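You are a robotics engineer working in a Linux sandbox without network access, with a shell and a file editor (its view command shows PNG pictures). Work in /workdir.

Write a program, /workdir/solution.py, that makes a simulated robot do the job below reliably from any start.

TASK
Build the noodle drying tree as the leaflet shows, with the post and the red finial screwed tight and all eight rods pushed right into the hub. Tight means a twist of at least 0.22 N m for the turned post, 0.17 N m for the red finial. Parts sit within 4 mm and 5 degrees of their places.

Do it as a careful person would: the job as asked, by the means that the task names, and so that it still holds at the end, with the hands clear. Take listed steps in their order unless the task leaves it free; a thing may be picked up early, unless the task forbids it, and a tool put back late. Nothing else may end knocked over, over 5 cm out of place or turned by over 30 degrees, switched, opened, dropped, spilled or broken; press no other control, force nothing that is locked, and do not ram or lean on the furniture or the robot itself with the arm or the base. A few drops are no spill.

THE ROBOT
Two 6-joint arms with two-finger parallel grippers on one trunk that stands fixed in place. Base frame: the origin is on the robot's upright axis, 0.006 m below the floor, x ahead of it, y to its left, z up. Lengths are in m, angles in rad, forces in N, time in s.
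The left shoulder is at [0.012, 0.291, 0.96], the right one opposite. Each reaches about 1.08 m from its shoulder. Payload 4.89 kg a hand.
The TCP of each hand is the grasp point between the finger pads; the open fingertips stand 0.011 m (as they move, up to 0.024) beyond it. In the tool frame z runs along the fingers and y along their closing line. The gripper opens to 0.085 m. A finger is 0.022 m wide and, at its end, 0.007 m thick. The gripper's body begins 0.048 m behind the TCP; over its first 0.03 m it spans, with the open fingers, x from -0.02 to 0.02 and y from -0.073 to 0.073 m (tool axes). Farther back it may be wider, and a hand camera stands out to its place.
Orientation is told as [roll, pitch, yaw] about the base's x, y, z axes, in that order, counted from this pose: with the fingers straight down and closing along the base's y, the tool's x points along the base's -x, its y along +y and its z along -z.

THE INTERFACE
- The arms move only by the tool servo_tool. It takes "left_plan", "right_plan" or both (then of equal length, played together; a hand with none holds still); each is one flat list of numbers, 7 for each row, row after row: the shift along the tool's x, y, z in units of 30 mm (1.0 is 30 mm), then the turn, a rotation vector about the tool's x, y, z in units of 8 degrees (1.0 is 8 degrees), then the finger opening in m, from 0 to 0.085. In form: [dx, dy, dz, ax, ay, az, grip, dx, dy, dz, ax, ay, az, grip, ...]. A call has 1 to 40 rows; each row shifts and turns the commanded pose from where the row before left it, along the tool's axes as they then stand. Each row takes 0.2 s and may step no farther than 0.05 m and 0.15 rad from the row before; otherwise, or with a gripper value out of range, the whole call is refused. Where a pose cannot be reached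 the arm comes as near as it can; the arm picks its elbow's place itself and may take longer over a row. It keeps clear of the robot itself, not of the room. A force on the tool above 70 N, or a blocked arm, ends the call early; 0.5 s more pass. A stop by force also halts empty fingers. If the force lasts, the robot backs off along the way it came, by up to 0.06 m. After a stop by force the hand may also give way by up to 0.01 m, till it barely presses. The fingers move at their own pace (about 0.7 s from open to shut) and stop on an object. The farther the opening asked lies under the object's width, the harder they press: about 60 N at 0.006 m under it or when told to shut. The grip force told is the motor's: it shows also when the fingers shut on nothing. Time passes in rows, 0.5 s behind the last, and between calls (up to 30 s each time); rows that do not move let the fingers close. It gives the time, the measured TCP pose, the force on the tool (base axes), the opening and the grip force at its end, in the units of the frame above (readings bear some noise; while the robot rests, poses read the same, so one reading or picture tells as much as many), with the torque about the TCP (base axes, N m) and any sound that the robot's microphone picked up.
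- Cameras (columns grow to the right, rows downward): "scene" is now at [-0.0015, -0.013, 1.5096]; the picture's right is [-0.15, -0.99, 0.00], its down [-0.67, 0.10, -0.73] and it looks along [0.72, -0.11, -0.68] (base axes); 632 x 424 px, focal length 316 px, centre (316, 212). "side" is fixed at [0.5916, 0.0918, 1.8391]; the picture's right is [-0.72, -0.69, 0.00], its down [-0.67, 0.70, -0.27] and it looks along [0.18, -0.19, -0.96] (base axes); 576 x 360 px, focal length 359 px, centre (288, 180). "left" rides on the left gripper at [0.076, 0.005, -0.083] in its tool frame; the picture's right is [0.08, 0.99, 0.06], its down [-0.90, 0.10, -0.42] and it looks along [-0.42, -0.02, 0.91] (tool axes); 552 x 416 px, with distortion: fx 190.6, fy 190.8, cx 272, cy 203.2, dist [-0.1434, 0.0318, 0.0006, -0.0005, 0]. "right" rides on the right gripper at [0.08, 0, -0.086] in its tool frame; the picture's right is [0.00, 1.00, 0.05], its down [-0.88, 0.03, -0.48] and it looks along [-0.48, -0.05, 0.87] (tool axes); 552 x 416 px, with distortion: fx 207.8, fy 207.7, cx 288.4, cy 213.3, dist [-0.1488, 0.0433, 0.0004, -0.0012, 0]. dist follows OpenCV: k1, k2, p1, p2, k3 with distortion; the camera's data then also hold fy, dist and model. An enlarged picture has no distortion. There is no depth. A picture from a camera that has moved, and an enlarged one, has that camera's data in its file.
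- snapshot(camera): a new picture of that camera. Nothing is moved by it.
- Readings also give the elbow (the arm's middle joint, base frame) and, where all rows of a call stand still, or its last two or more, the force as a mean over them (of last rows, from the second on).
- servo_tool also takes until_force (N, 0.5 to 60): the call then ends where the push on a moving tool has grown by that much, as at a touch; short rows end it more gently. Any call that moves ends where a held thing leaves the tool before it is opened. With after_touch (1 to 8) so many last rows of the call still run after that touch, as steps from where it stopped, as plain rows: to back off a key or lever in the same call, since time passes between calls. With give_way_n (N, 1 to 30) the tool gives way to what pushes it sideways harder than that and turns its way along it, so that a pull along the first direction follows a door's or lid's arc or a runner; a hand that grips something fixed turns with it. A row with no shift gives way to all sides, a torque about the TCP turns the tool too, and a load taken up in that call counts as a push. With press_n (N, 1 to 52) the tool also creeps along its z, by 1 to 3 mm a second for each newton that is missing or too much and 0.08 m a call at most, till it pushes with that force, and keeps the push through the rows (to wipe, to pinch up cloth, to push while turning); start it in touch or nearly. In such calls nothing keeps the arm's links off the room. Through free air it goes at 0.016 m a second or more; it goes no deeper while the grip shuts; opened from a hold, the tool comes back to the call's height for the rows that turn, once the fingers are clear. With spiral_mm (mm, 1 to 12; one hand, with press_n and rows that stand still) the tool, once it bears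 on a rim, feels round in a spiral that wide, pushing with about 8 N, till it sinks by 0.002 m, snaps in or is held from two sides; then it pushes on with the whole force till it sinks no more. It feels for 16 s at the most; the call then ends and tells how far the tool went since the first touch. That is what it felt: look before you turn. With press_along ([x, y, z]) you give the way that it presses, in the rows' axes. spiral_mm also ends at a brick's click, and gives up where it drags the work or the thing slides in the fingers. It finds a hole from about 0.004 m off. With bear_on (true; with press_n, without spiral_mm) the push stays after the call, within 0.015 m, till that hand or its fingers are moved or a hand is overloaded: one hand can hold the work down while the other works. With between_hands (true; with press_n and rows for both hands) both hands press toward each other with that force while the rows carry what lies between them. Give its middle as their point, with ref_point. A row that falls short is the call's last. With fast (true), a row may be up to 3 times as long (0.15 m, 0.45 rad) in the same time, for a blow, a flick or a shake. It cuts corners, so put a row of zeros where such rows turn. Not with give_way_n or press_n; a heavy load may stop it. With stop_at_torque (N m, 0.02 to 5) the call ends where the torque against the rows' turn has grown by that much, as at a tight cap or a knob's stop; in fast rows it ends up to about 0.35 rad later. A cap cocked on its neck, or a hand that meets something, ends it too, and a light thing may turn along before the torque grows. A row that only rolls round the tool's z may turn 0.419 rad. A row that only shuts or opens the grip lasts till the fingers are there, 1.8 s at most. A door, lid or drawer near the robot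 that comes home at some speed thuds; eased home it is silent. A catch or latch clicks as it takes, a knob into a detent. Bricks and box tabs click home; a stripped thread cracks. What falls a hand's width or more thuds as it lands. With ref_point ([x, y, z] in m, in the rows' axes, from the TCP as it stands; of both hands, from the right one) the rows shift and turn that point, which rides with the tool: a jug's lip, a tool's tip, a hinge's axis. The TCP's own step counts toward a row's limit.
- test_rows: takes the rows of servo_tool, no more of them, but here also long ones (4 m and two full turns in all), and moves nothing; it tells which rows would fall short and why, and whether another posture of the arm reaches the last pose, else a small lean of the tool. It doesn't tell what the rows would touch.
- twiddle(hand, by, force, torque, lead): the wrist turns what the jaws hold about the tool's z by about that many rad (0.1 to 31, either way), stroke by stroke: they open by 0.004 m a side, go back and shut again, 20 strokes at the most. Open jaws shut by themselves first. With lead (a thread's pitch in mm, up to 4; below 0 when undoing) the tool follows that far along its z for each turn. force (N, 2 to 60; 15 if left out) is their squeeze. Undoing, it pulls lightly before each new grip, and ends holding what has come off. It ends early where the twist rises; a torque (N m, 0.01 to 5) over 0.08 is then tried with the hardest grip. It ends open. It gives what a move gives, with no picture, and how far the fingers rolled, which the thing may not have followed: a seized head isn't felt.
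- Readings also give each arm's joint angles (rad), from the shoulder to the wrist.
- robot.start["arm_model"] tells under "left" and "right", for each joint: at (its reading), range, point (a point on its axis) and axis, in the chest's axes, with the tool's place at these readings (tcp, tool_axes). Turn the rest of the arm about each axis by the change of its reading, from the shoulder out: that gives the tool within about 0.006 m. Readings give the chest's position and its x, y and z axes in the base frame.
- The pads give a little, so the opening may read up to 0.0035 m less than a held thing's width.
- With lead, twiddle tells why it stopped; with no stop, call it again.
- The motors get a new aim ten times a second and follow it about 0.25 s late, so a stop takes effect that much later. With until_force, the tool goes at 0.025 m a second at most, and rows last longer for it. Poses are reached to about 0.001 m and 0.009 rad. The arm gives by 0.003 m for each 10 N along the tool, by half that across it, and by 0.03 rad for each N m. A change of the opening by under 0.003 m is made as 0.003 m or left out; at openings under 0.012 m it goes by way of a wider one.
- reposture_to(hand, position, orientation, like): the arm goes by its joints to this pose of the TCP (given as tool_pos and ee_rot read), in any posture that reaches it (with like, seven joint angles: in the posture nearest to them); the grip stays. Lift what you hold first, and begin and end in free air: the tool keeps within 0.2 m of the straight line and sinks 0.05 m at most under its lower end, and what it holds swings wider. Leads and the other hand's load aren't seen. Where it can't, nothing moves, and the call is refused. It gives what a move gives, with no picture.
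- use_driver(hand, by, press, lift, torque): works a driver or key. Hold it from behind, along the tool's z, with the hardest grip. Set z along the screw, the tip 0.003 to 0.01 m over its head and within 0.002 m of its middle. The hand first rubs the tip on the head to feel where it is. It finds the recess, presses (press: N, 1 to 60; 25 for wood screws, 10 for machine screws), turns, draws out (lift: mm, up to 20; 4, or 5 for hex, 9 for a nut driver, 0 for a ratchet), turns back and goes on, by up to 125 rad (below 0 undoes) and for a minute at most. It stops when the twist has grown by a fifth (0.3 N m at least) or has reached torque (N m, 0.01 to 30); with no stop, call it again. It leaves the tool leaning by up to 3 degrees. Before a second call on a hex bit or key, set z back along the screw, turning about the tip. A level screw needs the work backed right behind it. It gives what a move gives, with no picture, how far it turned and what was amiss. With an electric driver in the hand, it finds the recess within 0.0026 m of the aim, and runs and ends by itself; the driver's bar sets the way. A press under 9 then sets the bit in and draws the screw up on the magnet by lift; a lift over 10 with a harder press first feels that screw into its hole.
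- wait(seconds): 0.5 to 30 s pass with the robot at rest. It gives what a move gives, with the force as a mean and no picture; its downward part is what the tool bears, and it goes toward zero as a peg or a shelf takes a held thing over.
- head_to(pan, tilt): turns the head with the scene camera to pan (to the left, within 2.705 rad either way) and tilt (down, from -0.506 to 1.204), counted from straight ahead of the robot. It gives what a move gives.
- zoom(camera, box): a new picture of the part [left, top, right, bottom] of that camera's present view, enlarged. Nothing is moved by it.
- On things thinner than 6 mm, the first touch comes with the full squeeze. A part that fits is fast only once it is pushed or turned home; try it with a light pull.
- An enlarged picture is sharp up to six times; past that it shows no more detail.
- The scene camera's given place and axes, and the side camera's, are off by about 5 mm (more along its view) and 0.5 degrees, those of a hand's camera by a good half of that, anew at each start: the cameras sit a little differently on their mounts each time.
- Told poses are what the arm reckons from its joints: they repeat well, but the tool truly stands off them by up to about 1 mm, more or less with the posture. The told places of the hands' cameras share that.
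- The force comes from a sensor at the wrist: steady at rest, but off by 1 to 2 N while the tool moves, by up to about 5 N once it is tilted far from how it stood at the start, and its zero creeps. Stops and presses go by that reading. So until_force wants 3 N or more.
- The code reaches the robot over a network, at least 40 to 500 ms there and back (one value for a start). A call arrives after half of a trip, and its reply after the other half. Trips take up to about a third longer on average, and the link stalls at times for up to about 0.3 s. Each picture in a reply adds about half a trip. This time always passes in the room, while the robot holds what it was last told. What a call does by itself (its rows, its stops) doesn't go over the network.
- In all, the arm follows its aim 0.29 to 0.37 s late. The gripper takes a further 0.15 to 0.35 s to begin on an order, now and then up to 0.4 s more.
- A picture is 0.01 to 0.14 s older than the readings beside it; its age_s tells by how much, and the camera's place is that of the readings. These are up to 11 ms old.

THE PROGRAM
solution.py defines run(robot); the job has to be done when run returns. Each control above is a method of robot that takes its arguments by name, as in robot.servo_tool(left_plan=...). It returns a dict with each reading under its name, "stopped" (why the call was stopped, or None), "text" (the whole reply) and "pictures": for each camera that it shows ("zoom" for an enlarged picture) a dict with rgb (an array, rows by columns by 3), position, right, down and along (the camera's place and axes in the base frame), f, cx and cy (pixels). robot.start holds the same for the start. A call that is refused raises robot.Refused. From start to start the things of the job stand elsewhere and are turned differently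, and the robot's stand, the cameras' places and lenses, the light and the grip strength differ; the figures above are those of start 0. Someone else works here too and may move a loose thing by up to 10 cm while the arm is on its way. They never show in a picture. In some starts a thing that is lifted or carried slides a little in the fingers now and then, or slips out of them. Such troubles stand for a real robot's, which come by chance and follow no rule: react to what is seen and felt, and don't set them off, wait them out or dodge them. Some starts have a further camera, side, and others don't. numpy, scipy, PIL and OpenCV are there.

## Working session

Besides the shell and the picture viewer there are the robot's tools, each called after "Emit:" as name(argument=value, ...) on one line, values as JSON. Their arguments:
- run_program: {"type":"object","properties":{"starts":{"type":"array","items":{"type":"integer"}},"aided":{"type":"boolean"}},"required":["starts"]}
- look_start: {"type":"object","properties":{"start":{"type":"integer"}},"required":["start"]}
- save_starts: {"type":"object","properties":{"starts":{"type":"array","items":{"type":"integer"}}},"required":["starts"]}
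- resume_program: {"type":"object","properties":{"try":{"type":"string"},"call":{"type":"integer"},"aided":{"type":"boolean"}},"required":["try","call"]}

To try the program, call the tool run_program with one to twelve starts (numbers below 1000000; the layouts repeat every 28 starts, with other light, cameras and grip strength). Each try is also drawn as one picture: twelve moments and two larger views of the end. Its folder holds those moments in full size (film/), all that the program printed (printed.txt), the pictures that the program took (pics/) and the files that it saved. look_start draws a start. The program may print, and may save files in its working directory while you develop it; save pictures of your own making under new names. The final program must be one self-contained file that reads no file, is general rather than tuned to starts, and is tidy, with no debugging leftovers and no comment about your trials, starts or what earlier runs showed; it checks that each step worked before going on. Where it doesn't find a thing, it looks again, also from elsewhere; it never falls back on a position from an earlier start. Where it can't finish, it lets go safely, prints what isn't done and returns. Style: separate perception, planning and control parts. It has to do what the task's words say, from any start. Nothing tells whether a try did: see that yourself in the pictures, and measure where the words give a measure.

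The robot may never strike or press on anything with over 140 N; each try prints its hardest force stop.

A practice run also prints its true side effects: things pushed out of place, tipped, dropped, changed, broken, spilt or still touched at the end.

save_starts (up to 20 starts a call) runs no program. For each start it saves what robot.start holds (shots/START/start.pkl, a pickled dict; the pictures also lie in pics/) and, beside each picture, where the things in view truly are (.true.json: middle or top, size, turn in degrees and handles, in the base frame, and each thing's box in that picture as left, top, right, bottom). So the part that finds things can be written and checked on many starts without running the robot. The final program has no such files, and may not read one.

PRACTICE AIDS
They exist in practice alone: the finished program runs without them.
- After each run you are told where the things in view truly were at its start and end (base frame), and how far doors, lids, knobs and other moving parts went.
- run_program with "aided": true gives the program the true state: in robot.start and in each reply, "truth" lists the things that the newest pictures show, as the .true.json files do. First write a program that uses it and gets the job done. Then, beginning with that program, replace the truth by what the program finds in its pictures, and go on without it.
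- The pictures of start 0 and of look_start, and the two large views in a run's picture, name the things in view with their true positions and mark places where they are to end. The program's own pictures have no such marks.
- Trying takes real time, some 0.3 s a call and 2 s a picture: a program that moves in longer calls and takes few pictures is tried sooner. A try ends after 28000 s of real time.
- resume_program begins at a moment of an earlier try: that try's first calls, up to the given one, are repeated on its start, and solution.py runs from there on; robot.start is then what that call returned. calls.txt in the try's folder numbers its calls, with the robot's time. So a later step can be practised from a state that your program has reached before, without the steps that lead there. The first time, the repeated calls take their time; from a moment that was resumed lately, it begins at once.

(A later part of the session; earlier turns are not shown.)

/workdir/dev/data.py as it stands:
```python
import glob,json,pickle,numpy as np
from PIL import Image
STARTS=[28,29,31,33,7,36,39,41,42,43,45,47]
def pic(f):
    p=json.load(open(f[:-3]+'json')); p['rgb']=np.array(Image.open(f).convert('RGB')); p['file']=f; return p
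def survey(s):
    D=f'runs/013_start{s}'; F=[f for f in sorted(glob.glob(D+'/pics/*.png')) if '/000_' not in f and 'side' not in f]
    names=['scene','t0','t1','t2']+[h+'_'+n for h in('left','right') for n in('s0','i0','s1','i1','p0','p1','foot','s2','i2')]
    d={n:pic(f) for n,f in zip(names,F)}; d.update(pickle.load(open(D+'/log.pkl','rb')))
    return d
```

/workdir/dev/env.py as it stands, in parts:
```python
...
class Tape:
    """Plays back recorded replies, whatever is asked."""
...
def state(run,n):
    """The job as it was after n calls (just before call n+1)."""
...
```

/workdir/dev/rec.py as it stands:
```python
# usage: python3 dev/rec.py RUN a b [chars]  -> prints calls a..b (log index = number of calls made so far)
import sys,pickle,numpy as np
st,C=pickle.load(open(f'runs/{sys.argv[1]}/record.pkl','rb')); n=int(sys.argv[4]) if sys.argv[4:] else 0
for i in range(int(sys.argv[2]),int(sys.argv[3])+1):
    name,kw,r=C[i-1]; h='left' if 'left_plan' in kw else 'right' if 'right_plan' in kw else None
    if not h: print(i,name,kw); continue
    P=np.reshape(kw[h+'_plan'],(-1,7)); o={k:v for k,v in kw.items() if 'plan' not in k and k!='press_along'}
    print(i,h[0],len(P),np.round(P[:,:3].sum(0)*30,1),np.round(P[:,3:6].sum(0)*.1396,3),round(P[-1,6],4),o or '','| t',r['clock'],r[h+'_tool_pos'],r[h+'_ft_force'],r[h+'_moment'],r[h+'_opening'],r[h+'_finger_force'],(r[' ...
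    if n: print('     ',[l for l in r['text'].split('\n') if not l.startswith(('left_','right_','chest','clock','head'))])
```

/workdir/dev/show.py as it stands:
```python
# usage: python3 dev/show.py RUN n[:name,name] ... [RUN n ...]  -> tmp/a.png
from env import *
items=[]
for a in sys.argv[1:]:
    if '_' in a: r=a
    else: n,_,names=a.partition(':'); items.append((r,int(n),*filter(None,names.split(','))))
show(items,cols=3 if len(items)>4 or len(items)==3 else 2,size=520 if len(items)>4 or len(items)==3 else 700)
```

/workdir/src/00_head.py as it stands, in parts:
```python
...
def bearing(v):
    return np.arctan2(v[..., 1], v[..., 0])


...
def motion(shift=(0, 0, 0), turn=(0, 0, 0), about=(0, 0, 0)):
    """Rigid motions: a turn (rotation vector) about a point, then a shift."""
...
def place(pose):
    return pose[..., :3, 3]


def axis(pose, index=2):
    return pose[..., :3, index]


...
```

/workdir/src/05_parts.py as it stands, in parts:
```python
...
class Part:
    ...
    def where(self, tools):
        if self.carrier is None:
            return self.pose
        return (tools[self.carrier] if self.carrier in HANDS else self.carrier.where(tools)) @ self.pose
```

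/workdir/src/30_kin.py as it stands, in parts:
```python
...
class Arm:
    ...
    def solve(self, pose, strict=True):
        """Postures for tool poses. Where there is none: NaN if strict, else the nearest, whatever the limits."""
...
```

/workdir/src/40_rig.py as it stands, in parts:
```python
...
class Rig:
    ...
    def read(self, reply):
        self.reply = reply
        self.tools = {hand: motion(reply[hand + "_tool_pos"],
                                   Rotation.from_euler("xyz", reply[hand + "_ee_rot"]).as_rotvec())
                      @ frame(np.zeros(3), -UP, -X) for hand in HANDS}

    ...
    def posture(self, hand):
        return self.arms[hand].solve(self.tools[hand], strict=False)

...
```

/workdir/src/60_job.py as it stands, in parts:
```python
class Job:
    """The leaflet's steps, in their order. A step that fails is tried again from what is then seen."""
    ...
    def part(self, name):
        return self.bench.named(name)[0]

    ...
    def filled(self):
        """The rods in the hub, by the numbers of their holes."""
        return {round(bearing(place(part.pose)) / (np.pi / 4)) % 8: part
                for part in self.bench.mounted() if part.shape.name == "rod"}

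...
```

```bash
cd /workdir && python3 dev/show.py 016_start31 257:rod 259:rod 271:rod,hub 273:rod,hub 274:rod,hub 153:finial
```

```text
(no output)
```

View /workdir/tmp/a.png

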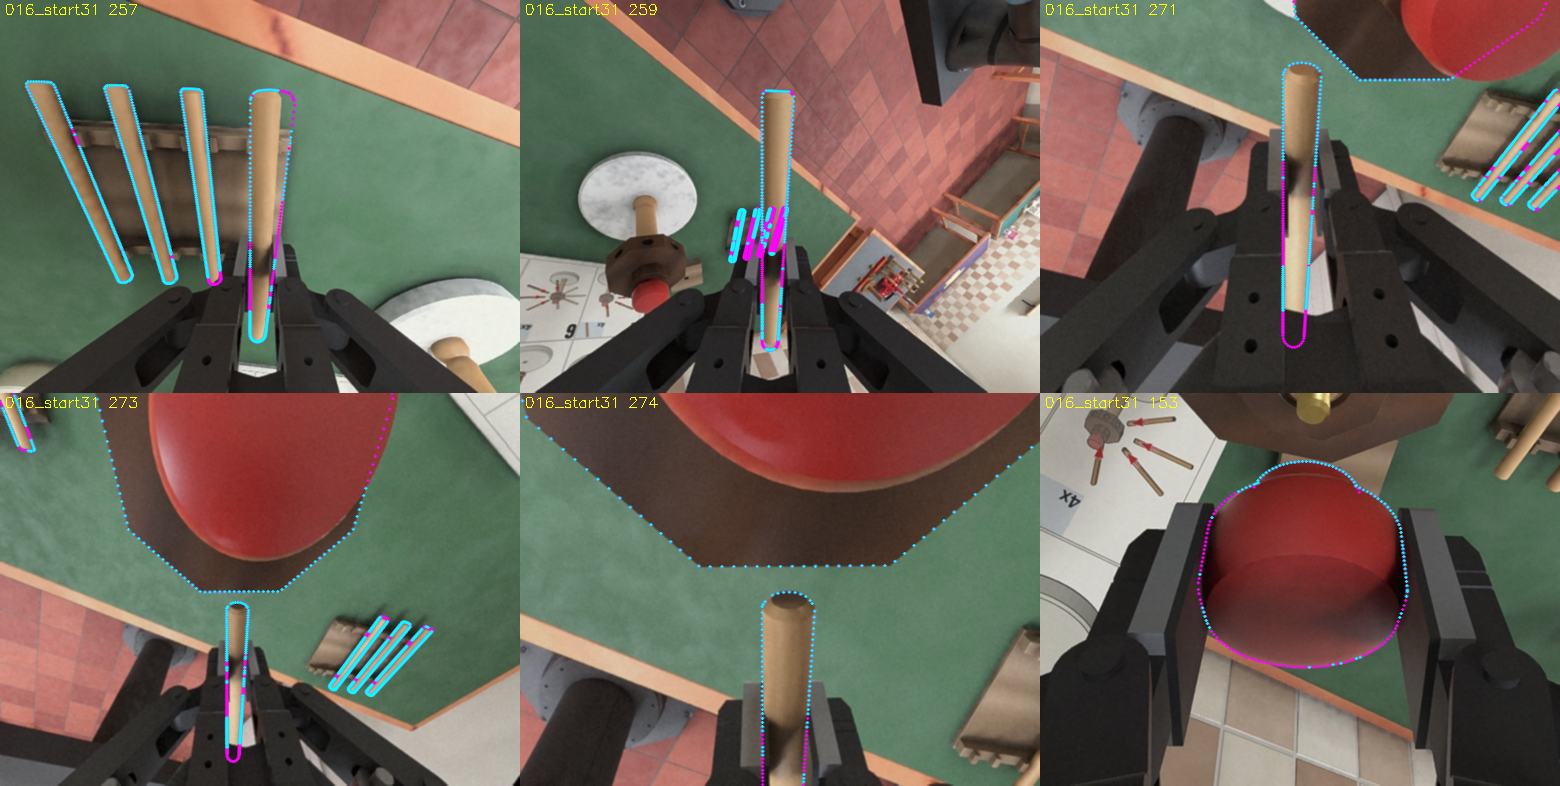

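```bash
cd /workdir && sed -n '/pushing rod 1/,$p' runs/016_start43/log.txt | grep -v "closed\|reach\|lying\|tree\|mounting" | cut -c1-150 | head -90
```

```text
[240] ===== pushing rod 1 in 623.6
[240] rod costs [0.278 0.807]
[240] take rod left cost 0.2781 at [-0.01 -0.   -0.  ] [1. 0. 0.] tool [-0.004 -0.001 -1.   ]
[247] held rod 0.8728 [-0.035  0.535  1.141] [ 0.001  0.01  -0.003]
[250] held rod 0.8348 [ 2.7 -0.3 -0.2] [-0.    -0.009  0.003]
[253] joint [0.925 0.917 0.974 1.   ] [-0.7  2.5 -0.9] [-0.199  0.374 -0.125]
[256] push [-0.011  0.016  0.211] [-0.6  1.3 -0.2] True
[257] push [0.088 0.006 0.211] [-1.1  1.4 -0.5] True
[260] gap rod 0.9888 -5.173 -0.006096
[260] ===== pushing rod 2 in 663.5
[260] rod costs [0.389 0.807]
[260] take rod left cost 0.3891 at [-0.015 -0.    -0.002] [0.991 0.    0.131] tool [ 0.126  0.017 -0.992]
[267] held rod 0.9087 [0.393 0.261 0.498] [-0.    -0.007  0.001]
[270] held rod 0.8354 [-0.154  0.006 -0.902] [-0.    -0.026  0.001]
[273] joint [0.894 0.87  0.937 0.984] [ 0.18   0.217 -0.605] [-0.086  0.312  0.011]
[277] push [-0.531  0.188  0.466] [0.2 0.9 0.3] True
[278] push [-0.643  0.06   0.5  ] [0.2 0.6 0.5] True
[281] gap rod 0.9922 -9.857 0.004219
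[281] ===== pushing rod 3 in 704.8
[281] rod costs [0.444 0.807]
[281] take rod left cost 0.4444 at [-0.01 -0.   -0.  ] [1. 0. 0.] tool [-0.003 -0.    -1.   ]
[289] held rod 0.9121 [-0.422  0.378  0.205] [ 0.    -0.009 -0.001]
[292] held rod 0.7626 [ 3.  -0.3  0.1] [-0.     0.002 -0.005]
[295] joint [0.943 0.958 1.    1.   ] [-2.5  0.9 -1.1] [-0.563 -0.208  0.035]
[299] push [-1.3 -0.4 24.5] [-0.8  0.2 -0.5] True
[300] push [-1.  -0.2 24.3] [-0.4 -0.1 -0.9] True
[301] TROUBLE the rod did not go in
[304] held rod 0.7918 [ 3.7 -0.7 -1. ] [-0.    -0.002  0.   ]
[307] joint [0.89  0.958 1.    1.   ] [-3.2  1.2 -1.4] [-0.345 -0.066  0.041]
[313] push [-1.1  0.1 25.2] [-0.6  0.  -0.6] True
[314] push [-1.1  0.3 25.1] [-0.3 -0.3 -1.3] True
[315] TROUBLE the rod did not go in
[318] held rod 0.7485 [ 3.  -0.1 -1.3] [ 0.    -0.003 -0.   ]
[321] joint [0.947 0.937 1.    1.   ] [-2.8  1.4 -1.2] [-0.126  0.038  0.204]
[327] push [-0.8 -0.6 24.3] [-0.9 -0.3 -2.1] True
[328] push [-0.8 -0.3 24. ] [-1.1 -0.1 -0.7] True
[329] TROUBLE the rod did not go in
[332] held rod 0.9643 [-0.029 -0.194 -0.282] [-0.     0.006 -0.   ]
[335] joint [0.941 0.958 1.    1.   ] [-0.353  0.182 -0.733] [-0.42   0.108 -0.278]
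[340] push [ 0.4  0.2 26.2] [-1.7  0.7  0. ] True
[341] push [ 0.3  0.2 26.2] [-1.5  0.7 -0.5] True
[342] TROUBLE the rod did not go in
[345] held rod 0.9428 [ 0.536 -0.148 -1.082] [-0.     0.015  0.   ]
[348] joint [0.912 0.958 1.    1.   ] [-0.159  0.086 -0.577] [-0.141  0.214 -0.106]
[351] push [-0.837 -0.036  0.613] [-1.6  0.4 -1.2] True
[352] push [-0.732  0.043  0.667] [-1.4  0.3 -1.1] True
[355] gap rod 0.9597 -2.694 -0.02612
[355] ===== pushing rod 4 in 823.6
[355] rod costs [0.519 1.039]
[355] take rod left cost 0.5187 at [-0.015 -0.    -0.002] [0.991 0.    0.131] tool [ 0.126  0.017 -0.992]
[362] held rod 0.8838 [0.2 0.4 1.5] [-0.001 -0.002 -0.003]
[365] held rod 0.8986 [-0.1 -0.6 -2.1] [ 0.003 -0.013  0.007]
[368] joint [0.87  0.882 1.    0.984] [ 0.4 -0.3 -1.4] [ 0.014 -0.126 -0.218]
[374] push [ 1.4  0.  23.7] [-0.8 -0.4  0.1] True
[375] push [ 1.8 -0.4  0.2] [1.1 0.3 0.5] True
[376] push [ 1.8 -0.4  0.2] [1.1 0.3 0.3] True
[379] gap rod 0.9964 3.686 -0.0455
[379] ===== pushing rod 5 in 872.6
[379] rod costs [1.027 1.202]
[380] take rod right cost 1.027 at [-0.01  0.    0.  ] [ 1.  0. -0.] tool [-0.002  0.    -1.   ]
[388] held rod 0.7718 [ -0.7  -0.2 -10.7] [-0.001  0.143 -0.008]
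[391] held rod 0.9291 [ 1.3  0.5 13.6] [ 0.003 -0.154  0.001]
[394] joint [0.953 1.    0.984 0.952] [-0.16   0.021  0.213] [ 1.6 -1.1  1. ]
[400] push [-0.019 -0.01  -0.006] [4.9 0.5 0.3] True
[401] push [-0.222  0.03  -0.092] [ 4.3 -0.5  1.5] True
[404] gap rod 0.9687 6.018 -0.04995
[404] ===== pushing rod 6 in 922.7
[404] rod costs [0.751 0.807]
[404] take rod right cost 0.7509 at [-0.01  0.    0.  ] [ 1.  0. -0.] tool [-0.002  0.    -1.   ]
[415] held rod 0.9394 [-0.1    0.674  1.22 ] [ 0.001 -0.008 -0.001]
[418] held rod 0.8764 [ 0.  -0.3 -1.6] [0.    0.004 0.001]
[421] joint [0.906 0.907 0.966 0.966] [ 0.103 -0.216 -0.621] [-0.271 -0.259  0.386]
[427] push [ 0.9 -0.2 24.5] [ 1.9 -1.3  0.7] True
[428] push [ 0.6  0.1 24.4] [ 1.7 -1.6  2.3] True
[429] TROUBLE the rod did not go in
[432] held rod 0.8952 [-0.1  0.2 -1.7] [ 0.    -0.021 -0.   ]
[435] joint [0.877 0.958 0.967 0.984] [-0.047  0.07   0.521] [ 0.058 -0.266 -0.032]
[441] push [1.142 0.401 0.854] [ 2.1 -1.6  0.3] True
[442] push [0.732 0.484 0.927] [ 2.5 -0.6  0.3] True
[445] gap rod 0.9813 -8.027 0.008272
[445] ===== pushing rod 7 in 990.5
[445] rod costs [0.903 0.998]
[445] take rod right cost 0.9033 at [-0.01  0.    0.  ] [ 1.  0. -0.] tool [-0.002  0.    -1.   ]
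[452] held rod 0.9285 [0.416 0.484 0.083] [ 0.001 -0.006 -0.003]
[455] held rod 0.8974 [ 0.08  -0.573 -0.064] [-0.001  0.015  0.002]
[458] joint [0.904 0.917 1.    0.965] [ 0.693 -0.159 -0.19 ] [ 0.09  -0.069  0.348]
[464] push [ 0.2 -0.2 22.6] [1.5 0.  0.8] True
[465] push [ 0.273 -0.174  0.301] [ 1.2 -1.7  0.5] True
[466] push [ 0.192 -0.405  0.284] [ 1.1 -1.6  0.8] True
[469] gap rod 0.9521 -1.98 -0.0176
```

```bash
cd /workdir/dev && cat > track.py <<'EOF'
from env import *
t=Tape(sys.argv[1]); j=Job(t); rig=j.rig; cmd=dict(rig.tools); rows=[]
for i,(name,kw,r) in enumerate(t.calls):
    if name!='servo_tool': continue
    h='left' if 'left_plan' in kw else 'right'; P=np.reshape(kw[h+'_plan'],(-1,7)); rig.read(r)
    if cmd[h] is None: continue
    path=[cmd[h]]
    for p in P: path.append(path[-1]@motion(p[:3]*.03,p[3:6]*np.radians(8)))
    cmd[h]=path[-1]
    if r['stopped'] or 'press_n' in kw: cmd[h]=None; continue
    Q=rig.arms[h].solve(np.array(path),False); d=np.diff(Q,axis=0); d=d[np.abs(d).max(1)>1e-6]
    e=rig.posture(h)-Q[-1]
    print(i+1,h[0],len(P),'err mm',np.round((place(rig.tools[h])-place(cmd[h]))*1e3,1),'mrad',np.round(e*1e3,1),'last',np.round(d[-1]*1e3).astype(int) if len(d) else '')
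EOF
python3 track.py 016_start43; python3 track.py 016_start31
```

```text
1 l 10 err mm [-0.3  0.3  0.3] mrad [-1.  -0.7 -0.3 -1.   0.  -1. ] last [ -8 -77  11 -67   0  -8]
2 r 11 err mm [ 0.7 -0.1 -0.2] mrad [-1.1  1.5 -0.7  0.3 -1.9  0.9] last [-70 -47   2 -44   0 -70]
5 l 10 err mm [-0.7  0.4 -0.2] mrad [-1.3 -1.8  3.5  0.8 -1.1  0.8] last [-18  93 -94 -12 -29   6]
10 l 31 err mm [-0.5 -0.2 -0.3] mrad [-1.2 -2.   4.5  0.3 -4.  -1.8] last [ -1  51 -59 -15 -11 128]
13 l 35 err mm [-0.6  0.3  0.5] mrad [-1.7  1.4 -5.1 -7.4 -4.8 -4.5] last [ 34  75 -82  -6   5 -94]
16 l 14 err mm [-0.6  0.5 -0.1] mrad [-1.5 -4.2  4.3  4.5  0.2 -6.4] last [-34 -75  83   6  -5  95]
17 r 13 err mm [-0.   1.1 -0.2] mrad [  2.8   6.6 -13.   -6.9   4.8   6. ] last [  34   89 -104  -12  -29   -8]
22 r 20 err mm [0.3 0.6 0.1] mrad [ 0.5  3.8 -7.4 -3.4 -0.3  0.1] last [  5   6  -2  17   0 137]
25 r 37 err mm [ 0.3  0.9 -0.7] mrad [  1.2   7.6 -13.   -8.6   2.    1. ] last [ 49  57 -60  10  11 -85]
28 r 20 err mm [ 0.7  0.8 -0.4] mrad [ 1.3  1.2  0.2  1.8 -1.9  1.5] last [-49 -58  61 -10 -11  85]
45 l 18 err mm [-0.4 -0.3 -0.2] mrad [ 0.6 -1.3  2.3  0.9  1.9  5.1] last [ -4  87 -60  22 -39 106]
47 l 4 err mm [-0.7 -0.1  0.1] mrad [-0.3  1.6 -4.7 -9.6 -1.1 -4.9] last [ 5  9 -6  6 -1  1]
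48 l 8 err mm [-0.2 -0.6  0.4] mrad [-0.4  2.2 -5.1 -8.6 -4.9 -3.4] last [ 3  4 -1  7  0  5]
49 l 3 err mm [-0.3 -0.6  0.1] mrad [-0.5  2.2 -4.2 -7.8 -4.9 -3.4] last 
50 l 5 err mm [-1.  -0.5 -0. ] mrad [-0.9 -0.5  1.5 -5.2 -4.8 -4. ] last [-14 -21   0 -33   1 -18]
52 l 28 err mm [-0.2  0.3  0.3] mrad [-1.5 -1.3  2.   2.  -3.5 -2.1] last [  3 101 -19  81   2   2]
55 l 3 err mm [-0.6 -0.4  0.4] mrad [ 0.2 -2.   1.7 -1.3 -1.2  0.8] last [-18  29 -68 -37 -16  -9]
59 l 3 err mm [-0.4 -0.2  0.4] mrad [ 0.  -2.3  0.9 -3.6 -0.9  4.7] last [-1 11 -3  3 -2 -1]
381 r 18 err mm [ 0.   1.7 -0.3] mrad [ 1.8  0.9 -0.6  1.2 -0.8 -3.5] last [ 19  73 -40  32   0  27]
383 r 4 err mm [0.3 1.2 0.2] mrad [ 1.4 -0.8  2.2  5.6 -0.3 -0.5] last [ 0  7  3 10  0  1]
384 r 2 err mm [ 0.5  1.5 -0. ] mrad [ 2.4  4.  -8.4 -6.7  2.1  3.8] last [ 0  2 -3 -4 -1 -3]
385 r 8 err mm [0.6 2.  0.3] mrad [ 3.   3.1 -7.4 -5.2  2.2 -1.3] last [ 0  4  3  7  0 -1]
386 r 3 err mm [0.6 2.  0.3] mrad [ 3.   3.1 -7.4 -5.2  2.2 -1.3] last 
387 r 5 err mm [0.4 2.1 0.3] mrad [ 3.2  3.  -6.8 -4.8  2.2 -1.1] last [  0 -20 -14 -35   0   0]
389 r 12 err mm [ 0.4 -0.7  0.8] mrad [-0.9 -1.  -0.7 -2.7 -0.1 -6.4] last [ 33  -3  -2  73 -26  91]
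392 r 10 err mm [-0.3  1.5  0.2] mrad [ 1.9  3.6 -8.2 -4.3  2.   3. ] last [  26  134 -200  -52   16   25]
395 r 3 err mm [-0.1  1.7  1.3] mrad [ 1.2  2.9 -7.8 -3.4 -2.4 -2.1] last [  6 -48 102  78  33  34]
396 r 2 err mm [0.  2.  0.9] mrad [  1.6   4.8 -12.6  -9.1  -1.3   1.4] last [ 1 -1  3  0  5  5]
397 r 2 err mm [0.1 2.3 0.5] mrad [ 2.4  4.4 -7.8  1.   1.1  3.9] last [ 0 -2  5  6 -1 -3]
398 r 2 err mm [0.1 1.5 0.1] mrad [ 1.   3.8 -6.7 -1.1 -1.6  0.8] last [ -1   0  -5 -10  -2  -3]
399 r 2 err mm [-0.2  1.6  0.5] mrad [ 0.9  3.8 -8.4 -4.9 -3.5 -1.3] last [ 1  1 -1  2  3  3]
1 l 9 err mm [-0.2  0.4  0.5] mrad [-0.2 -1.5  0.4  1.3  1.5 -0.2] last [-52 -63  15 -48   0 -52]
2 r 10 err mm [0.3 0.4 0.5] mrad [ 1.2  1.1 -2.1 -1.   0.  -0.8] last [-22 -84  30 -53   0 -22]
5 l 11 err mm [-0.4  0.3 -0.3] mrad [ 0.2  5.2 -9.9 -9.7  1.8  1.5] last [  12  102 -116  -28  -30   -8]
10 l 30 err mm [-0.3 -0.9 -0.4] mrad [ 0.1  1.5 -1.9 -3.3 -3.8 -2.4] last [ 12  61 -67  -2 -18 138]
13 l 36 err mm [-0.1 -0.6  0.2] mrad [ 0.2  1.6 -3.6 -2.  -1.9  0.3] last [ 40  63 -69   0  13 -94]
16 l 18 err mm [-0.3  0.4 -0.3] mrad [-4.  -3.2  3.7  2.8 -4.4 -2.1] last [-41 -63  69   0 -13  93]
17 r 14 err mm [-0.1  0.  -0.6] mrad [ 1.2 -0.9  2.8  2.6  4.1 -0.6] last [  18   95 -111  -16  -26    0]
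22 r 32 err mm [ 0.4  0.3 -0.7] mrad [  0.7  15.1 -29.2 -18.9   1.6  -1.4] last [ 17  62 -73  -8 -14 150]
25 r 37 err mm [-0.2  0.4 -0.4] mrad [0.6 0.1 0.7 0.4 0.1 3.1] last [ 45  72 -84  -3   7 -80]
28 r 17 err mm [ 0.4  0.2 -0.1] mrad [ 1.6 -0.   1.   3.   1.3  4. ] last [-45 -73  86   4  -6  80]
44 l 20 err mm [-0.4 -0.4 -0.4] mrad [ 0.2  0.1 -2.1 -9.8 -0.6 -4.1] last [ -1  77 -37  61 -46 121]
46 l 4 err mm [-0.1 -0.8 -0.4] mrad [ 0.8  0.9  0.1  2.  -0.3  2.4] last [  7  16 -22   0   2   7]
47 l 8 err mm [ 0.4 -0.6 -0.4] mrad [ 0.7  2.   0.4 10.  -0.5  6.6] last [  3   9 -13  -2   1   4]
48 l 3 err mm [ 0.3 -0.6  0.3] mrad [ 0.1  1.8 -1.9  2.5 -3.7  2.5] last 
49 l 5 err mm [ 0.3 -0.4 -0.3] mrad [ 0.3  1.7 -0.8  4.3 -1.1  4.4] last [-18 -46  60  -5  -7 -25]
51 l 28 err mm [-0.1 -0.5 -0.2] mrad [  0.7   0.9  -5.  -10.5   0.4   1. ] last [ 38   2  10  23  62 -84]
54 l 3 err mm [ 0.3 -0.4 -0.4] mrad [ 0.5  1.5 -2.3 -2.   0.7 -0.3] last [-15  55 -57  24   0 -18]
58 l 3 err mm [ 0.3 -0.6 -0.4] mrad [ 0.7  1.8  0.   5.   0.9 -1.2] last [1 7 3 8 1 1]
59 l 2 err mm [ 0.6 -0.6 -0.6] mrad [-0.1  2.1 -2.7 -0.8 -1.9 -2.1] last [ 0  0 -2 -7  0  1]
121 r 18 err mm [ 0.8 -0.5 -0.2] mrad [ 0.8  4.  -8.6 -7.   5.3  1.5] last [ 18  74 -43  31 -16 -76]
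123 r 4 err mm [ 0.6 -1.6 -0. ] mrad [-0.4 -1.5  3.1  5.5  5.5  3.6] last [ 2  7  4 13  0  4]
124 r 2 err mm [ 0.5 -1.1 -0.1] mrad [ 0.1  0.4 -1.2  0.1  5.2  0.4] last [  1   5 -11 -12   0  -2]
125 r 8 err mm [ 0.9 -1.6 -0.2] mrad [-0.6  3.1 -7.3 -6.6  4.8 -4.2] last [1 5 1 6 0 2]
126 r 3 err mm [ 0.9 -1.6 -0. ] mrad [-0.6  1.6 -4.1 -2.5  5.   5.1] last 
127 r 5 err mm [ 0.2 -1.8 -0.2] mrad [-0.2 -0.  -0.6 -0.7  7.   5.5] last [ -6 -22  -9 -33   0  -6]
129 r 17 err mm [ 0.4 -1.  -0.7] mrad [-1.   2.2 -3.7 -4.7  0.9 -0.6] last [ 2 -2 91 89  1  2]
132 r 5 err mm [ 0.8 -1.  -0.5] mrad [-0.2  1.  -0.6  0.8  4.5  2.8] last [ 1  1 62 63  0  1]
135 r 3 err mm [ 0.8 -1.6 -0.1] mrad [-0.8 -2.5  6.1  6.9  4.1 -3.8] last [ 0  1 12 11 -2 -2]
136 r 2 err mm [ 0.7 -1.1 -0.2] mrad [-0.8  1.4 -2.6 -2.2  2.8  0.7] last [ 1  4 -7 -6  0  7]
137 r 2 err mm [ 0.8 -1.7 -0.7] mrad [-1.8 -1.8  5.6  5.7  1.3 -6.3] last [ 0 -4  9  9  1 -4]
138 r 2 err mm [ 1.1 -1.1 -0.7] mrad [-0.9 -2.   7.4 10.3  2.6 -2.7] last [ 1  3 -8 -8  1  7]
139 r 2 err mm [ 0.9 -1.5 -0.6] mrad [-1.5  1.3 -1.4 -1.4  1.4  0.9] last [-1  0 -2 -5 -1 -4]
140 r 27 err mm [ 0.7 -1.2  0.6] mrad [-1.2  0.8 -3.6 -4.2  1.5  1.3] last [0 0 3 3 0 0]
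141 r 26 err mm [ 0.3 -1.2  4.4] mrad [-0.  -4.3 -2.4 -3.4  4.9  1.6] last [0 1 2 3 0 0]
142 r 3 err mm [ 0.4 -1.2  4.5] mrad [ -1.   -2.3  -7.6 -10.2   1.4   1.4] last 
143 r 3 err mm [-0.2 -1.9  1.4] mrad [-1.6 -3.6  2.7 -1.3  1.2  0.9] last [ -1 -15  -6 -21   0  -1]
144 r 16 err mm [-0.  -2.   1.6] mrad [-0.5 -3.3  2.8  2.1  6.5 -0.1] last [  3  62 -10  52   1   2]
146 r 4 err mm [-0.2 -2.1  1.5] mrad [-1.6 -3.4  1.1 -3.5  3.4  2.1] last [-1 12 -4  7 -2 -1]
147 r 8 err mm [-0.3 -1.9  2.5] mrad [-2.7 -6.1  6.4  4.6 -1.  -6.7] last [ 0  7 -3  5  0  0]
148 r 3 err mm [-0.3 -1.9  2.6] mrad [-2.7 -6.3  6.4  4.4 -1.  -6.7] last 
149 r 5 err mm [-0.4 -2.1  2. ] mrad [-3.1 -5.7  6.7  5.3 -1.1 -7.1] last [  1 -38  11 -27   0   1]
151 r 13 err mm [-0.9 -0.9  1.7] mrad [ 0.7 -4.4  3.5 -0.   4.6  2.1] last [  28   49 -112  -59  -24  -81]
154 r 2 err mm [-0.4 -1.8  2. ] mrad [-0.9 -5.2  4.7  0.9  3.  -1. ] last [ 2  6 12  5  6 -7]
158 r 2 err mm [ 0.3 -1.3  1.7] mrad [-2.  -0.7 -3.7 -6.2 -1.6 -3.1] last [ 5  0 -2  0 12  3]
162 r 2 err mm [-0.2 -1.4  1.4] mrad [ 0.3 -0.3 -4.7 -7.9  6.2  4.2] last [  6  13 -32 -35  19   3]
165 r 3 err mm [-1.  -1.7  2. ] mrad [ 0.2 -8.3 11.5  7.7  5.7  3.1] last [-3 -8 35 40 -9 -4]
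166 r 2 err mm [-0.5 -1.4  1.3] mrad [-1.1 -6.7 10.8  8.4  0.7  1.1] last [  0   7 -15 -15   1   1]
167 r 2 err mm [-0.1 -1.1  1.6] mrad [ 0.4 -2.3  0.1 -1.3  5.5  0.3] last [ 1 -2  1 -1  5  2]
168 r 2 err mm [-0.4 -1.1  1.7] mrad [-0.9 -3.9  3.1 -0.   0.6 -1.7] last [-2 -4 11 10 -5  1]
169 r 2 err mm [-0.  -0.7  2. ] mrad [ 0.7  0.5 -7.5 -9.7  5.4 -2.5] last [ 1  2 -3 -1  5  2]
```

```bash
cd /workdir/dev && cat > track2.py <<'EOF'
from env import *
P=[];R=[];J=[]
for run in('016_start43',):
    t=Tape(run)
    for name,kw,r in t.calls:
        if 'left_plan' in kw and np.abs(r['left_ft_force']).max()<2.5 and not r['stopped'] and np.abs(np.reshape(kw['left_plan'],(-1,7))[:,:6]).max()>1e-4:
            P.append(r['left_tool_pos']);R.append(r['left_ee_rot']);J.append(r['left_joint angles'])
P,R,J=map(np.array,(P,R,J)); print(len(P))
def best(x,lo,hi):
    x=np.unique(np.round(x,4)); x=x[np.r_[True,np.diff(x)>lo]]
    per=1/np.linspace(1/hi,1/lo,20000); a=np.abs(np.exp(2j*np.pi*x[None]/per[:,None]).mean(1)); return round(per[a.argmax()],5),round(a.max(),2),len(x)
for k in range(3): print('p',best(P[:,k],.0004,.003),'r',best(R[:,k],.0025,.02))
for k in (0,1,3,4,5,6): print('j',best(J[:,k],.0021,.02))
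print(t.calls[46][2]['text'])
EOF
python3 track2.py; cd ..; python3 dev/rec.py 016_start43 395 401
```

```text
182
p (np.float64(0.00064), np.float64(0.33), 64) r (np.float64(0.00252), np.float64(0.7), 12)
p (np.float64(0.00064), np.float64(0.38), 63) r (np.float64(0.00342), np.float64(0.56), 28)
p (np.float64(0.00046), np.float64(0.3), 76) r (np.float64(0.01569), np.float64(0.34), 67)
j (np.float64(0.00234), np.float64(0.5), 42)
j (np.float64(0.00234), np.float64(0.67), 58)
j (np.float64(0.00234), np.float64(0.56), 72)
j (np.float64(0.00234), np.float64(0.64), 73)
j (np.float64(0.00234), np.float64(0.71), 25)
j (np.float64(0.00234), np.float64(0.6), 90)
clock: 84.4
left_tool_pos: [0.9723, 0.3979, 0.7882]
left_ee_rot: [0.11, 0.668, 1.934]
left_ft_force: [-0.5, 0.0, 0.2]
left_moment: [-0.02, 0.0, 0.0]
left_opening: 0.0424
left_finger_force: 0.5
left_joint angles: [-0.293, 1.264, 0.0, 0.572, 1.754, 0.899, 1.574]
left_elbow: [0.4499, 0.5299, 1.0881]
right_tool_pos: [0.4601, -0.3785, 1.2084]
right_ee_rot: [0.004, -0.002, 0.002]
right_ft_force: [1.3, 0.0, -0.1]
right_moment: [0.0, 0.17, -0.01]
right_opening: 0.0852
right_finger_force: 0.0
right_joint angles: [-0.239, -0.25, 0.0, 1.618, 1.37, 1.566, -0.239]
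right_elbow: [-0.0401, -0.3879, 1.372]
left joints allow a turn about the tool's z of: [4.538, -1.396]
chest position: [-0.0, -0.0, 0.96]
chest axes: [[1.0, 0.0, 0.0], [0.0, 1.0, 0.0], [0.0, 0.0, 1.0]]
head pan, tilt: [0.232, 0.763]
395 r 3 [ 8.2 -6.3 -9.7] [-0.003 -0.069  0.035] 0.0044  | t 905.6 [0.9165, 0.1512, 0.9485] [3.1, 0.3, 1.2] [-0.12, 0.44, 0.26] 0.012 92.3 
396 r 2 [-0.  -1.   0.5] [ 0.003 -0.003  0.005] 0.0044  | t 907.0 [0.9165, 0.1512, 0.947] [2.5, 0.3, 1.6] [-0.19, 0.41, 0.2] 0.012 91.5 
397 r 2 [-0.   0.1 -0.5] [-0.003 -0.001 -0.005] 0.0044  | t 908.3 [0.9164, 0.1512, 0.947] [2.7, -0.2, 1.8] [-0.13, 0.43, 0.25] 0.012 92.1 
398 r 2 [-0.1  0.2 -0.5] [0.003 0.004 0.001] 0.0044  | t 909.8 [0.9164, 0.1501, 0.9471] [3.4, 0.5, 0.6] [-0.08, 0.43, 0.27] 0.012 91.7 
399 r 2 [0.5 0.7 0.3] [-0.001 -0.002  0.001] 0.0044  | t 911.1 [0.9161, 0.1511, 0.9478] [2.4, 0.5, 1.6] [-0.17, 0.42, 0.16] 0.012 92.0 
400 r 29 [33.8 -0.1 -0.1] [ 0. -0. -0.] 0.0044 {'until_force': np.float64(4.0)} | t 917.5 [0.8911, 0.1655, 0.9474] [4.9, 0.5, 0.3] [-0.11, 0.46, 0.24] 0.012 91.6 stopped in row 27 (right 
401 r 5 [ 5. -0. -0.] [-0.  0.  0.] 0.0044 {'until_force': np.float64(4.0)} | t 919.1 [0.891, 0.1655, 0.9472] [4.3, -0.5, 1.5] [-0.1, 0.44, 0.19] 0.0116 91.7 stopped in row 4 (right h
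```

```bash
cd /workdir
sed -n '/pushing rod 8/,$p' runs/016_start16/log.txt | cut -c1-190 | head -12; python3 dev/rec.py 016_start16 425 429; python3 dev/show.py 016_start16 425:rod 422:rod,hub 016_start43 404:rod,hub 281:rod,hub
```

```text
[423] ===== pushing rod 8 in 904.8
[423] rod costs [1.121]
[424] take rod left cost 1.121 at [-0.01  -0.    -0.042] [1. 0. 0.] tool [-0.002 -0.    -1.   ]
[426] lying rod 1 [-0.071  0.541  1.141]
[428] reach left [-0.098  0.488  1.038] [ -0.2   0.1 -14.8] stopped in row 7 (left hand): the force on the tool changed by as much as was asked; the commanded pose now lies on the row's line
[429] TROUBLE the fingers met something beside the rod
[429] rod costs [0.838]
[429] take rod left cost 0.8376 at [-0.01   0.001 -0.042] [ 0.996 -0.087  0.   ] tool [-0.003 -0.087 -0.996]
[431] lying rod 1 [-0.338 -0.211  0.012]
[434] reach left [-0.321 -0.148  0.069] [ -0.3   0.5 -13.4] stopped in row 7 (left hand): the force on the tool changed by as much as was asked; the commanded pose now lies on the row's line
[435] TROUBLE the fingers met something beside the rod
[435] rod costs [0.806]
425 l 24 [-314.5 -506.5  376.9] [0.005 0.004 0.032] 0.0475  | t 916.2 [0.7629, -0.1338, 0.8308] [0.1, -0.2, -0.8] [0.0, -0.01, 0.01] 0.0481 0.4 
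426 snapshot {'camera': 'left'}
427 l 4 [ 0.2  0.2 18.3] [ 0.    -0.003  0.004] 0.0235  | t 917.8 [0.7628, -0.1338, 0.8129] [-0.6, -0.6, -0.1] [0.06, -0.09, 0.01] 0.0232 0.0 
428 l 8 [ 0.   0.2 30.4] [ 0.    -0.004 -0.005] 0.0235 {'until_force': 7} | t 919.8 [0.7629, -0.1335, 0.7973] [1.0, -1.0, 0.3] [0.06, 0.12, 0.01] 0.0232 0.2 stopped in row 7 (left ha
429 l 2 [  0.1  -0.1 -20.2] [ 0.002  0.004 -0.003] 0.0235  | t 921.0 [0.7625, -0.1336, 0.817] [-0.3, -0.3, -1.4] [0.03, -0.05, -0.01] 0.0232 0.1 Traceback (most recent call last):
  File "/workdir/dev/show.py", line 7, in <module>
    show(items,cols=3 if len(items)>4 or len(items)==3 else 2,size=520 if len(items)>4 or len(items)==3 else 700)
    ~~~~^^^^^^^^^^^^^^^^^^^^^^^^^^^^^^^^^^^^^^^^^^^^^^^^^^^^^^^^^^^^^^^^^^^^^^^^^^^^^^^^^^^^^^^^^^^^^^^^^^^^^^^^^
  File "/workdir/dev/env.py", line 63, in show
    v,j=shot(run,n); ims.append(draw(v,[p for p in j.bench.parts if not p.lost and (not names or p.shape.name in names) and v.frames(apply(p.where(v.tools),p.shape.mesh)).any()],crop,size))
        ~~~~^^^^^^^
  File "/workdir/dev/env.py", line 57, in shot
    v=View(list(r['pictures'].values())[0],j.rig.lenses[kw['camera']],j.rig.tools,np.concatenate([j.rig.balls(h) for h in HANDS]))
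           ~~~~~~~~~~~~~~~~~~~~~~~~~~~~^^^
IndexError: list index out of range
```

View /workdir/tmp/a.png

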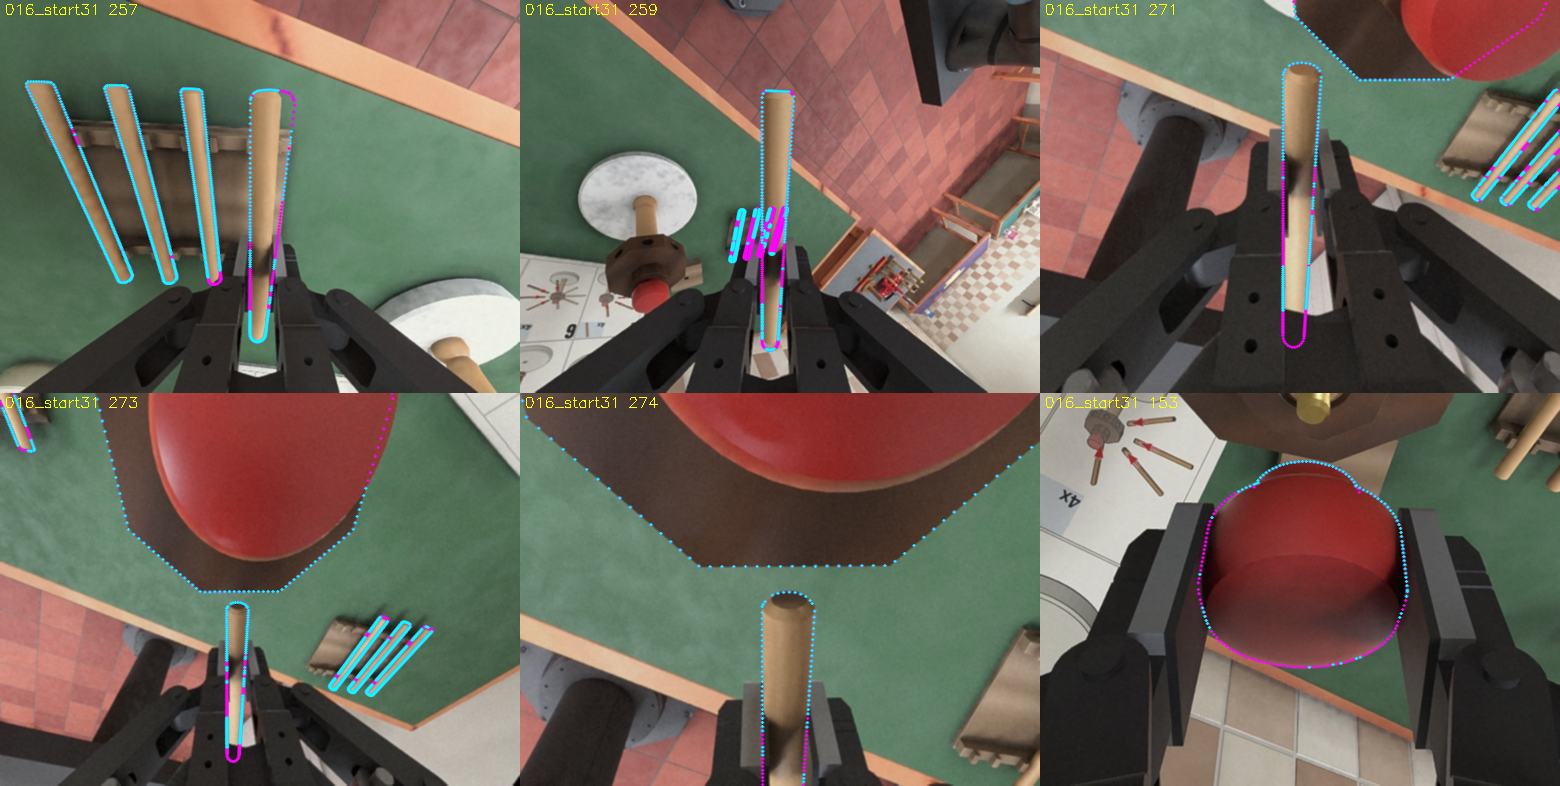

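```bash
cd /workdir && python3 dev/show.py 016_start16 426:rod 423:rod,hub 016_start43 404:rod,hub 281:rod,hub
```

```text
(no output)
```

View /workdir/tmp/a.png

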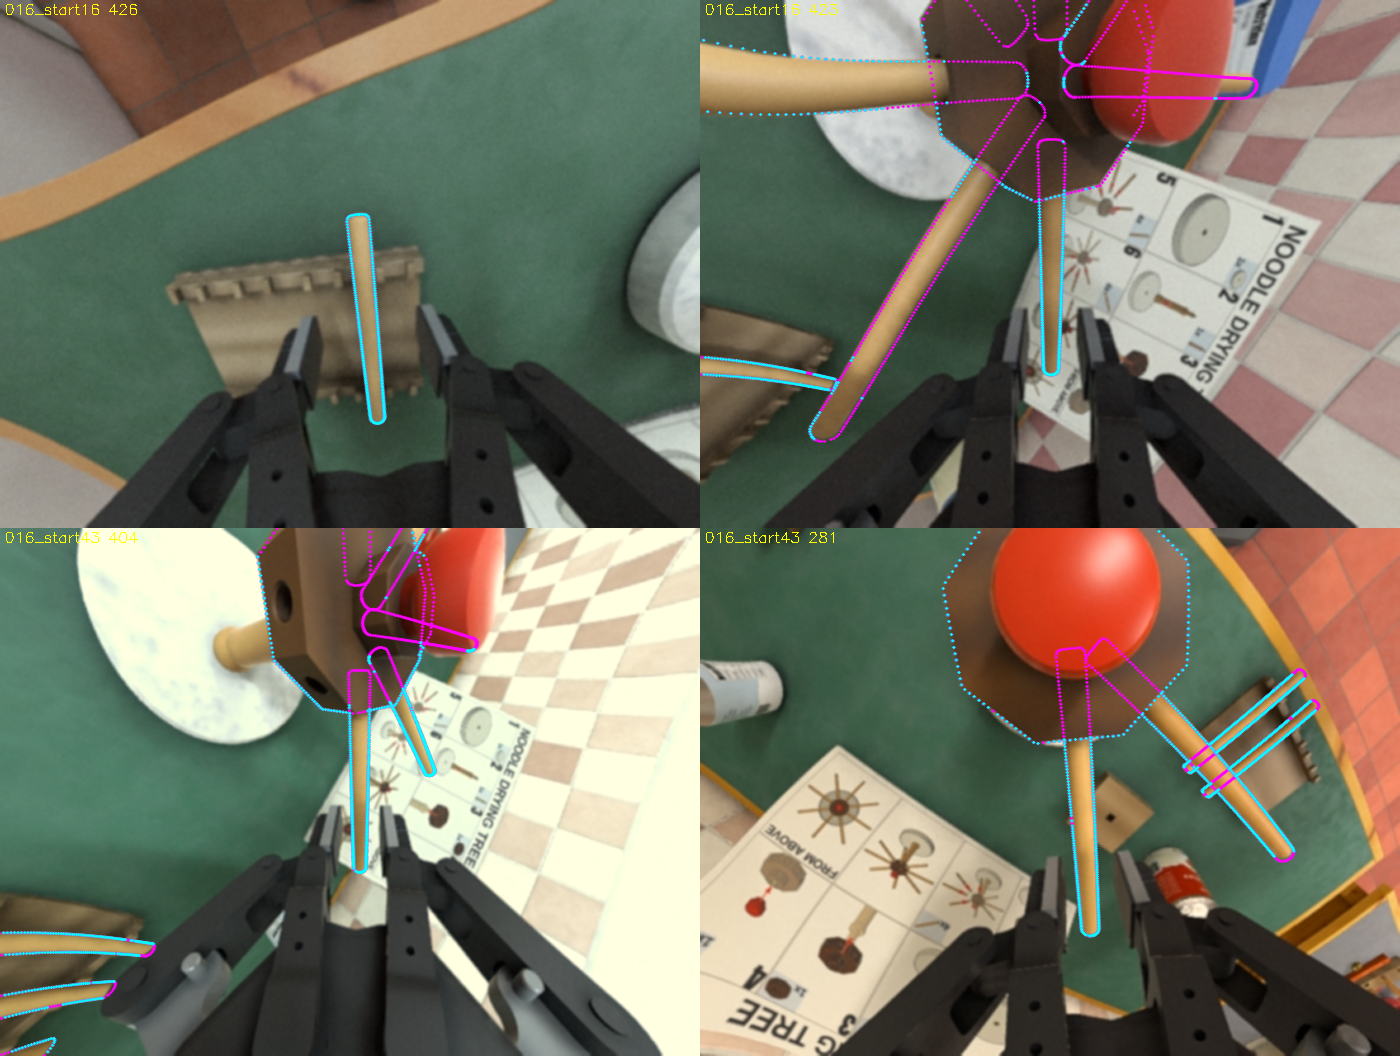

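```bash
cd /workdir/dev && python3 -c "
from env import *
r='016_start43'
for n in (260,281,355,379,404,445,469,490):
    j=state(r,n); print(n,[np.round(place(j.bench.where(p))[:2],3).tolist() for p in j.filled().values()], np.degrees(bearing(axis(j.bench.where(j.part('hub')),0))).round(1))
" | cut -c1-200; cd ..; python3 dev/show.py 016_start43 252:rod,hub 253:rod,hub 260:hub 347:rod,hub 348:rod,hub 355:hub; python3 dev/rec.py 016_start43 254 259
```

```text
260 [[0.778, 0.326]] 14.2
281 [[0.779, 0.326], [0.853, 0.31]] 13.8
355 [[0.78, 0.326], [0.714, 0.282], [0.854, 0.308]] 12.7
379 [[0.782, 0.326], [0.716, 0.283], [0.911, 0.25], [0.856, 0.308]] 12.2
404 [[0.777, 0.326], [0.713, 0.28], [0.91, 0.256], [0.852, 0.311], [0.903, 0.175]] 15.0
445 [[0.778, 0.325], [0.714, 0.28], [0.91, 0.254], [0.852, 0.31], [0.826, 0.131], [0.901, 0.172]] 14.2
469 [[0.778, 0.325], [0.713, 0.28], [0.909, 0.253], [0.852, 0.31], [0.825, 0.131], [0.749, 0.137], [0.901, 0.172]] 14.1
490 [[0.778, 0.325], [0.713, 0.28], [0.909, 0.254], [0.852, 0.31], [0.825, 0.131], [0.749, 0.137], [0.901, 0.172], [0.699, 0.201]] 14.2
254 l 3 [13.1  0.2 -1.2] [-0.003  0.009 -0.003] 0.0044  | t 650.7 [0.7692, 0.3592, 0.9509] [-0.2, 0.2, 0.1] [-0.02, -0.02, -0.01] 0.012 66.4 
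255 l 2 [ 0.1  0.  -0.1] [-0.003 -0.001  0.007] 0.0044  | t 652.1 [0.7693, 0.3592, 0.951] [-0.1, 0.0, 0.2] [0.0, -0.01, -0.01] 0.012 65.6 
256 l 29 [34.3 -0.1  0.1] [ 0.  0. -0.] 0.0044 {'until_force': np.float64(4.0)} | t 658.4 [0.7763, 0.331, 0.951] [-0.6, 1.3, -0.2] [0.0, -0.04, 0.01] 0.012 65.9 stopped in row 27 (left h
257 l 5 [ 5.2 -0.   0. ] [ 0.  0. -0.] 0.0044 {'until_force': np.float64(4.0)} | t 659.9 [0.7763, 0.331, 0.9511] [-1.1, 1.4, -0.5] [0.04, -0.11, 0.01] 0.012 66.6 stopped in row 3 (left ha
258 l 3 [0. 0. 0.] [ 0.  0. -0.] 0.023  | t 661.9 [0.7763, 0.331, 0.9511] [-0.8, 0.1, -0.1] [0.0, -0.1, 0.01] 0.0232 0.0 
259 l 3 [  0.   0. -40.] [ 0.  0. -0.] 0.023  | t 663.5 [0.7763, 0.331, 0.9914] [-0.2, -0.3, -0.4] [0.05, -0.04, 0.0] 0.0232 0.2 
```

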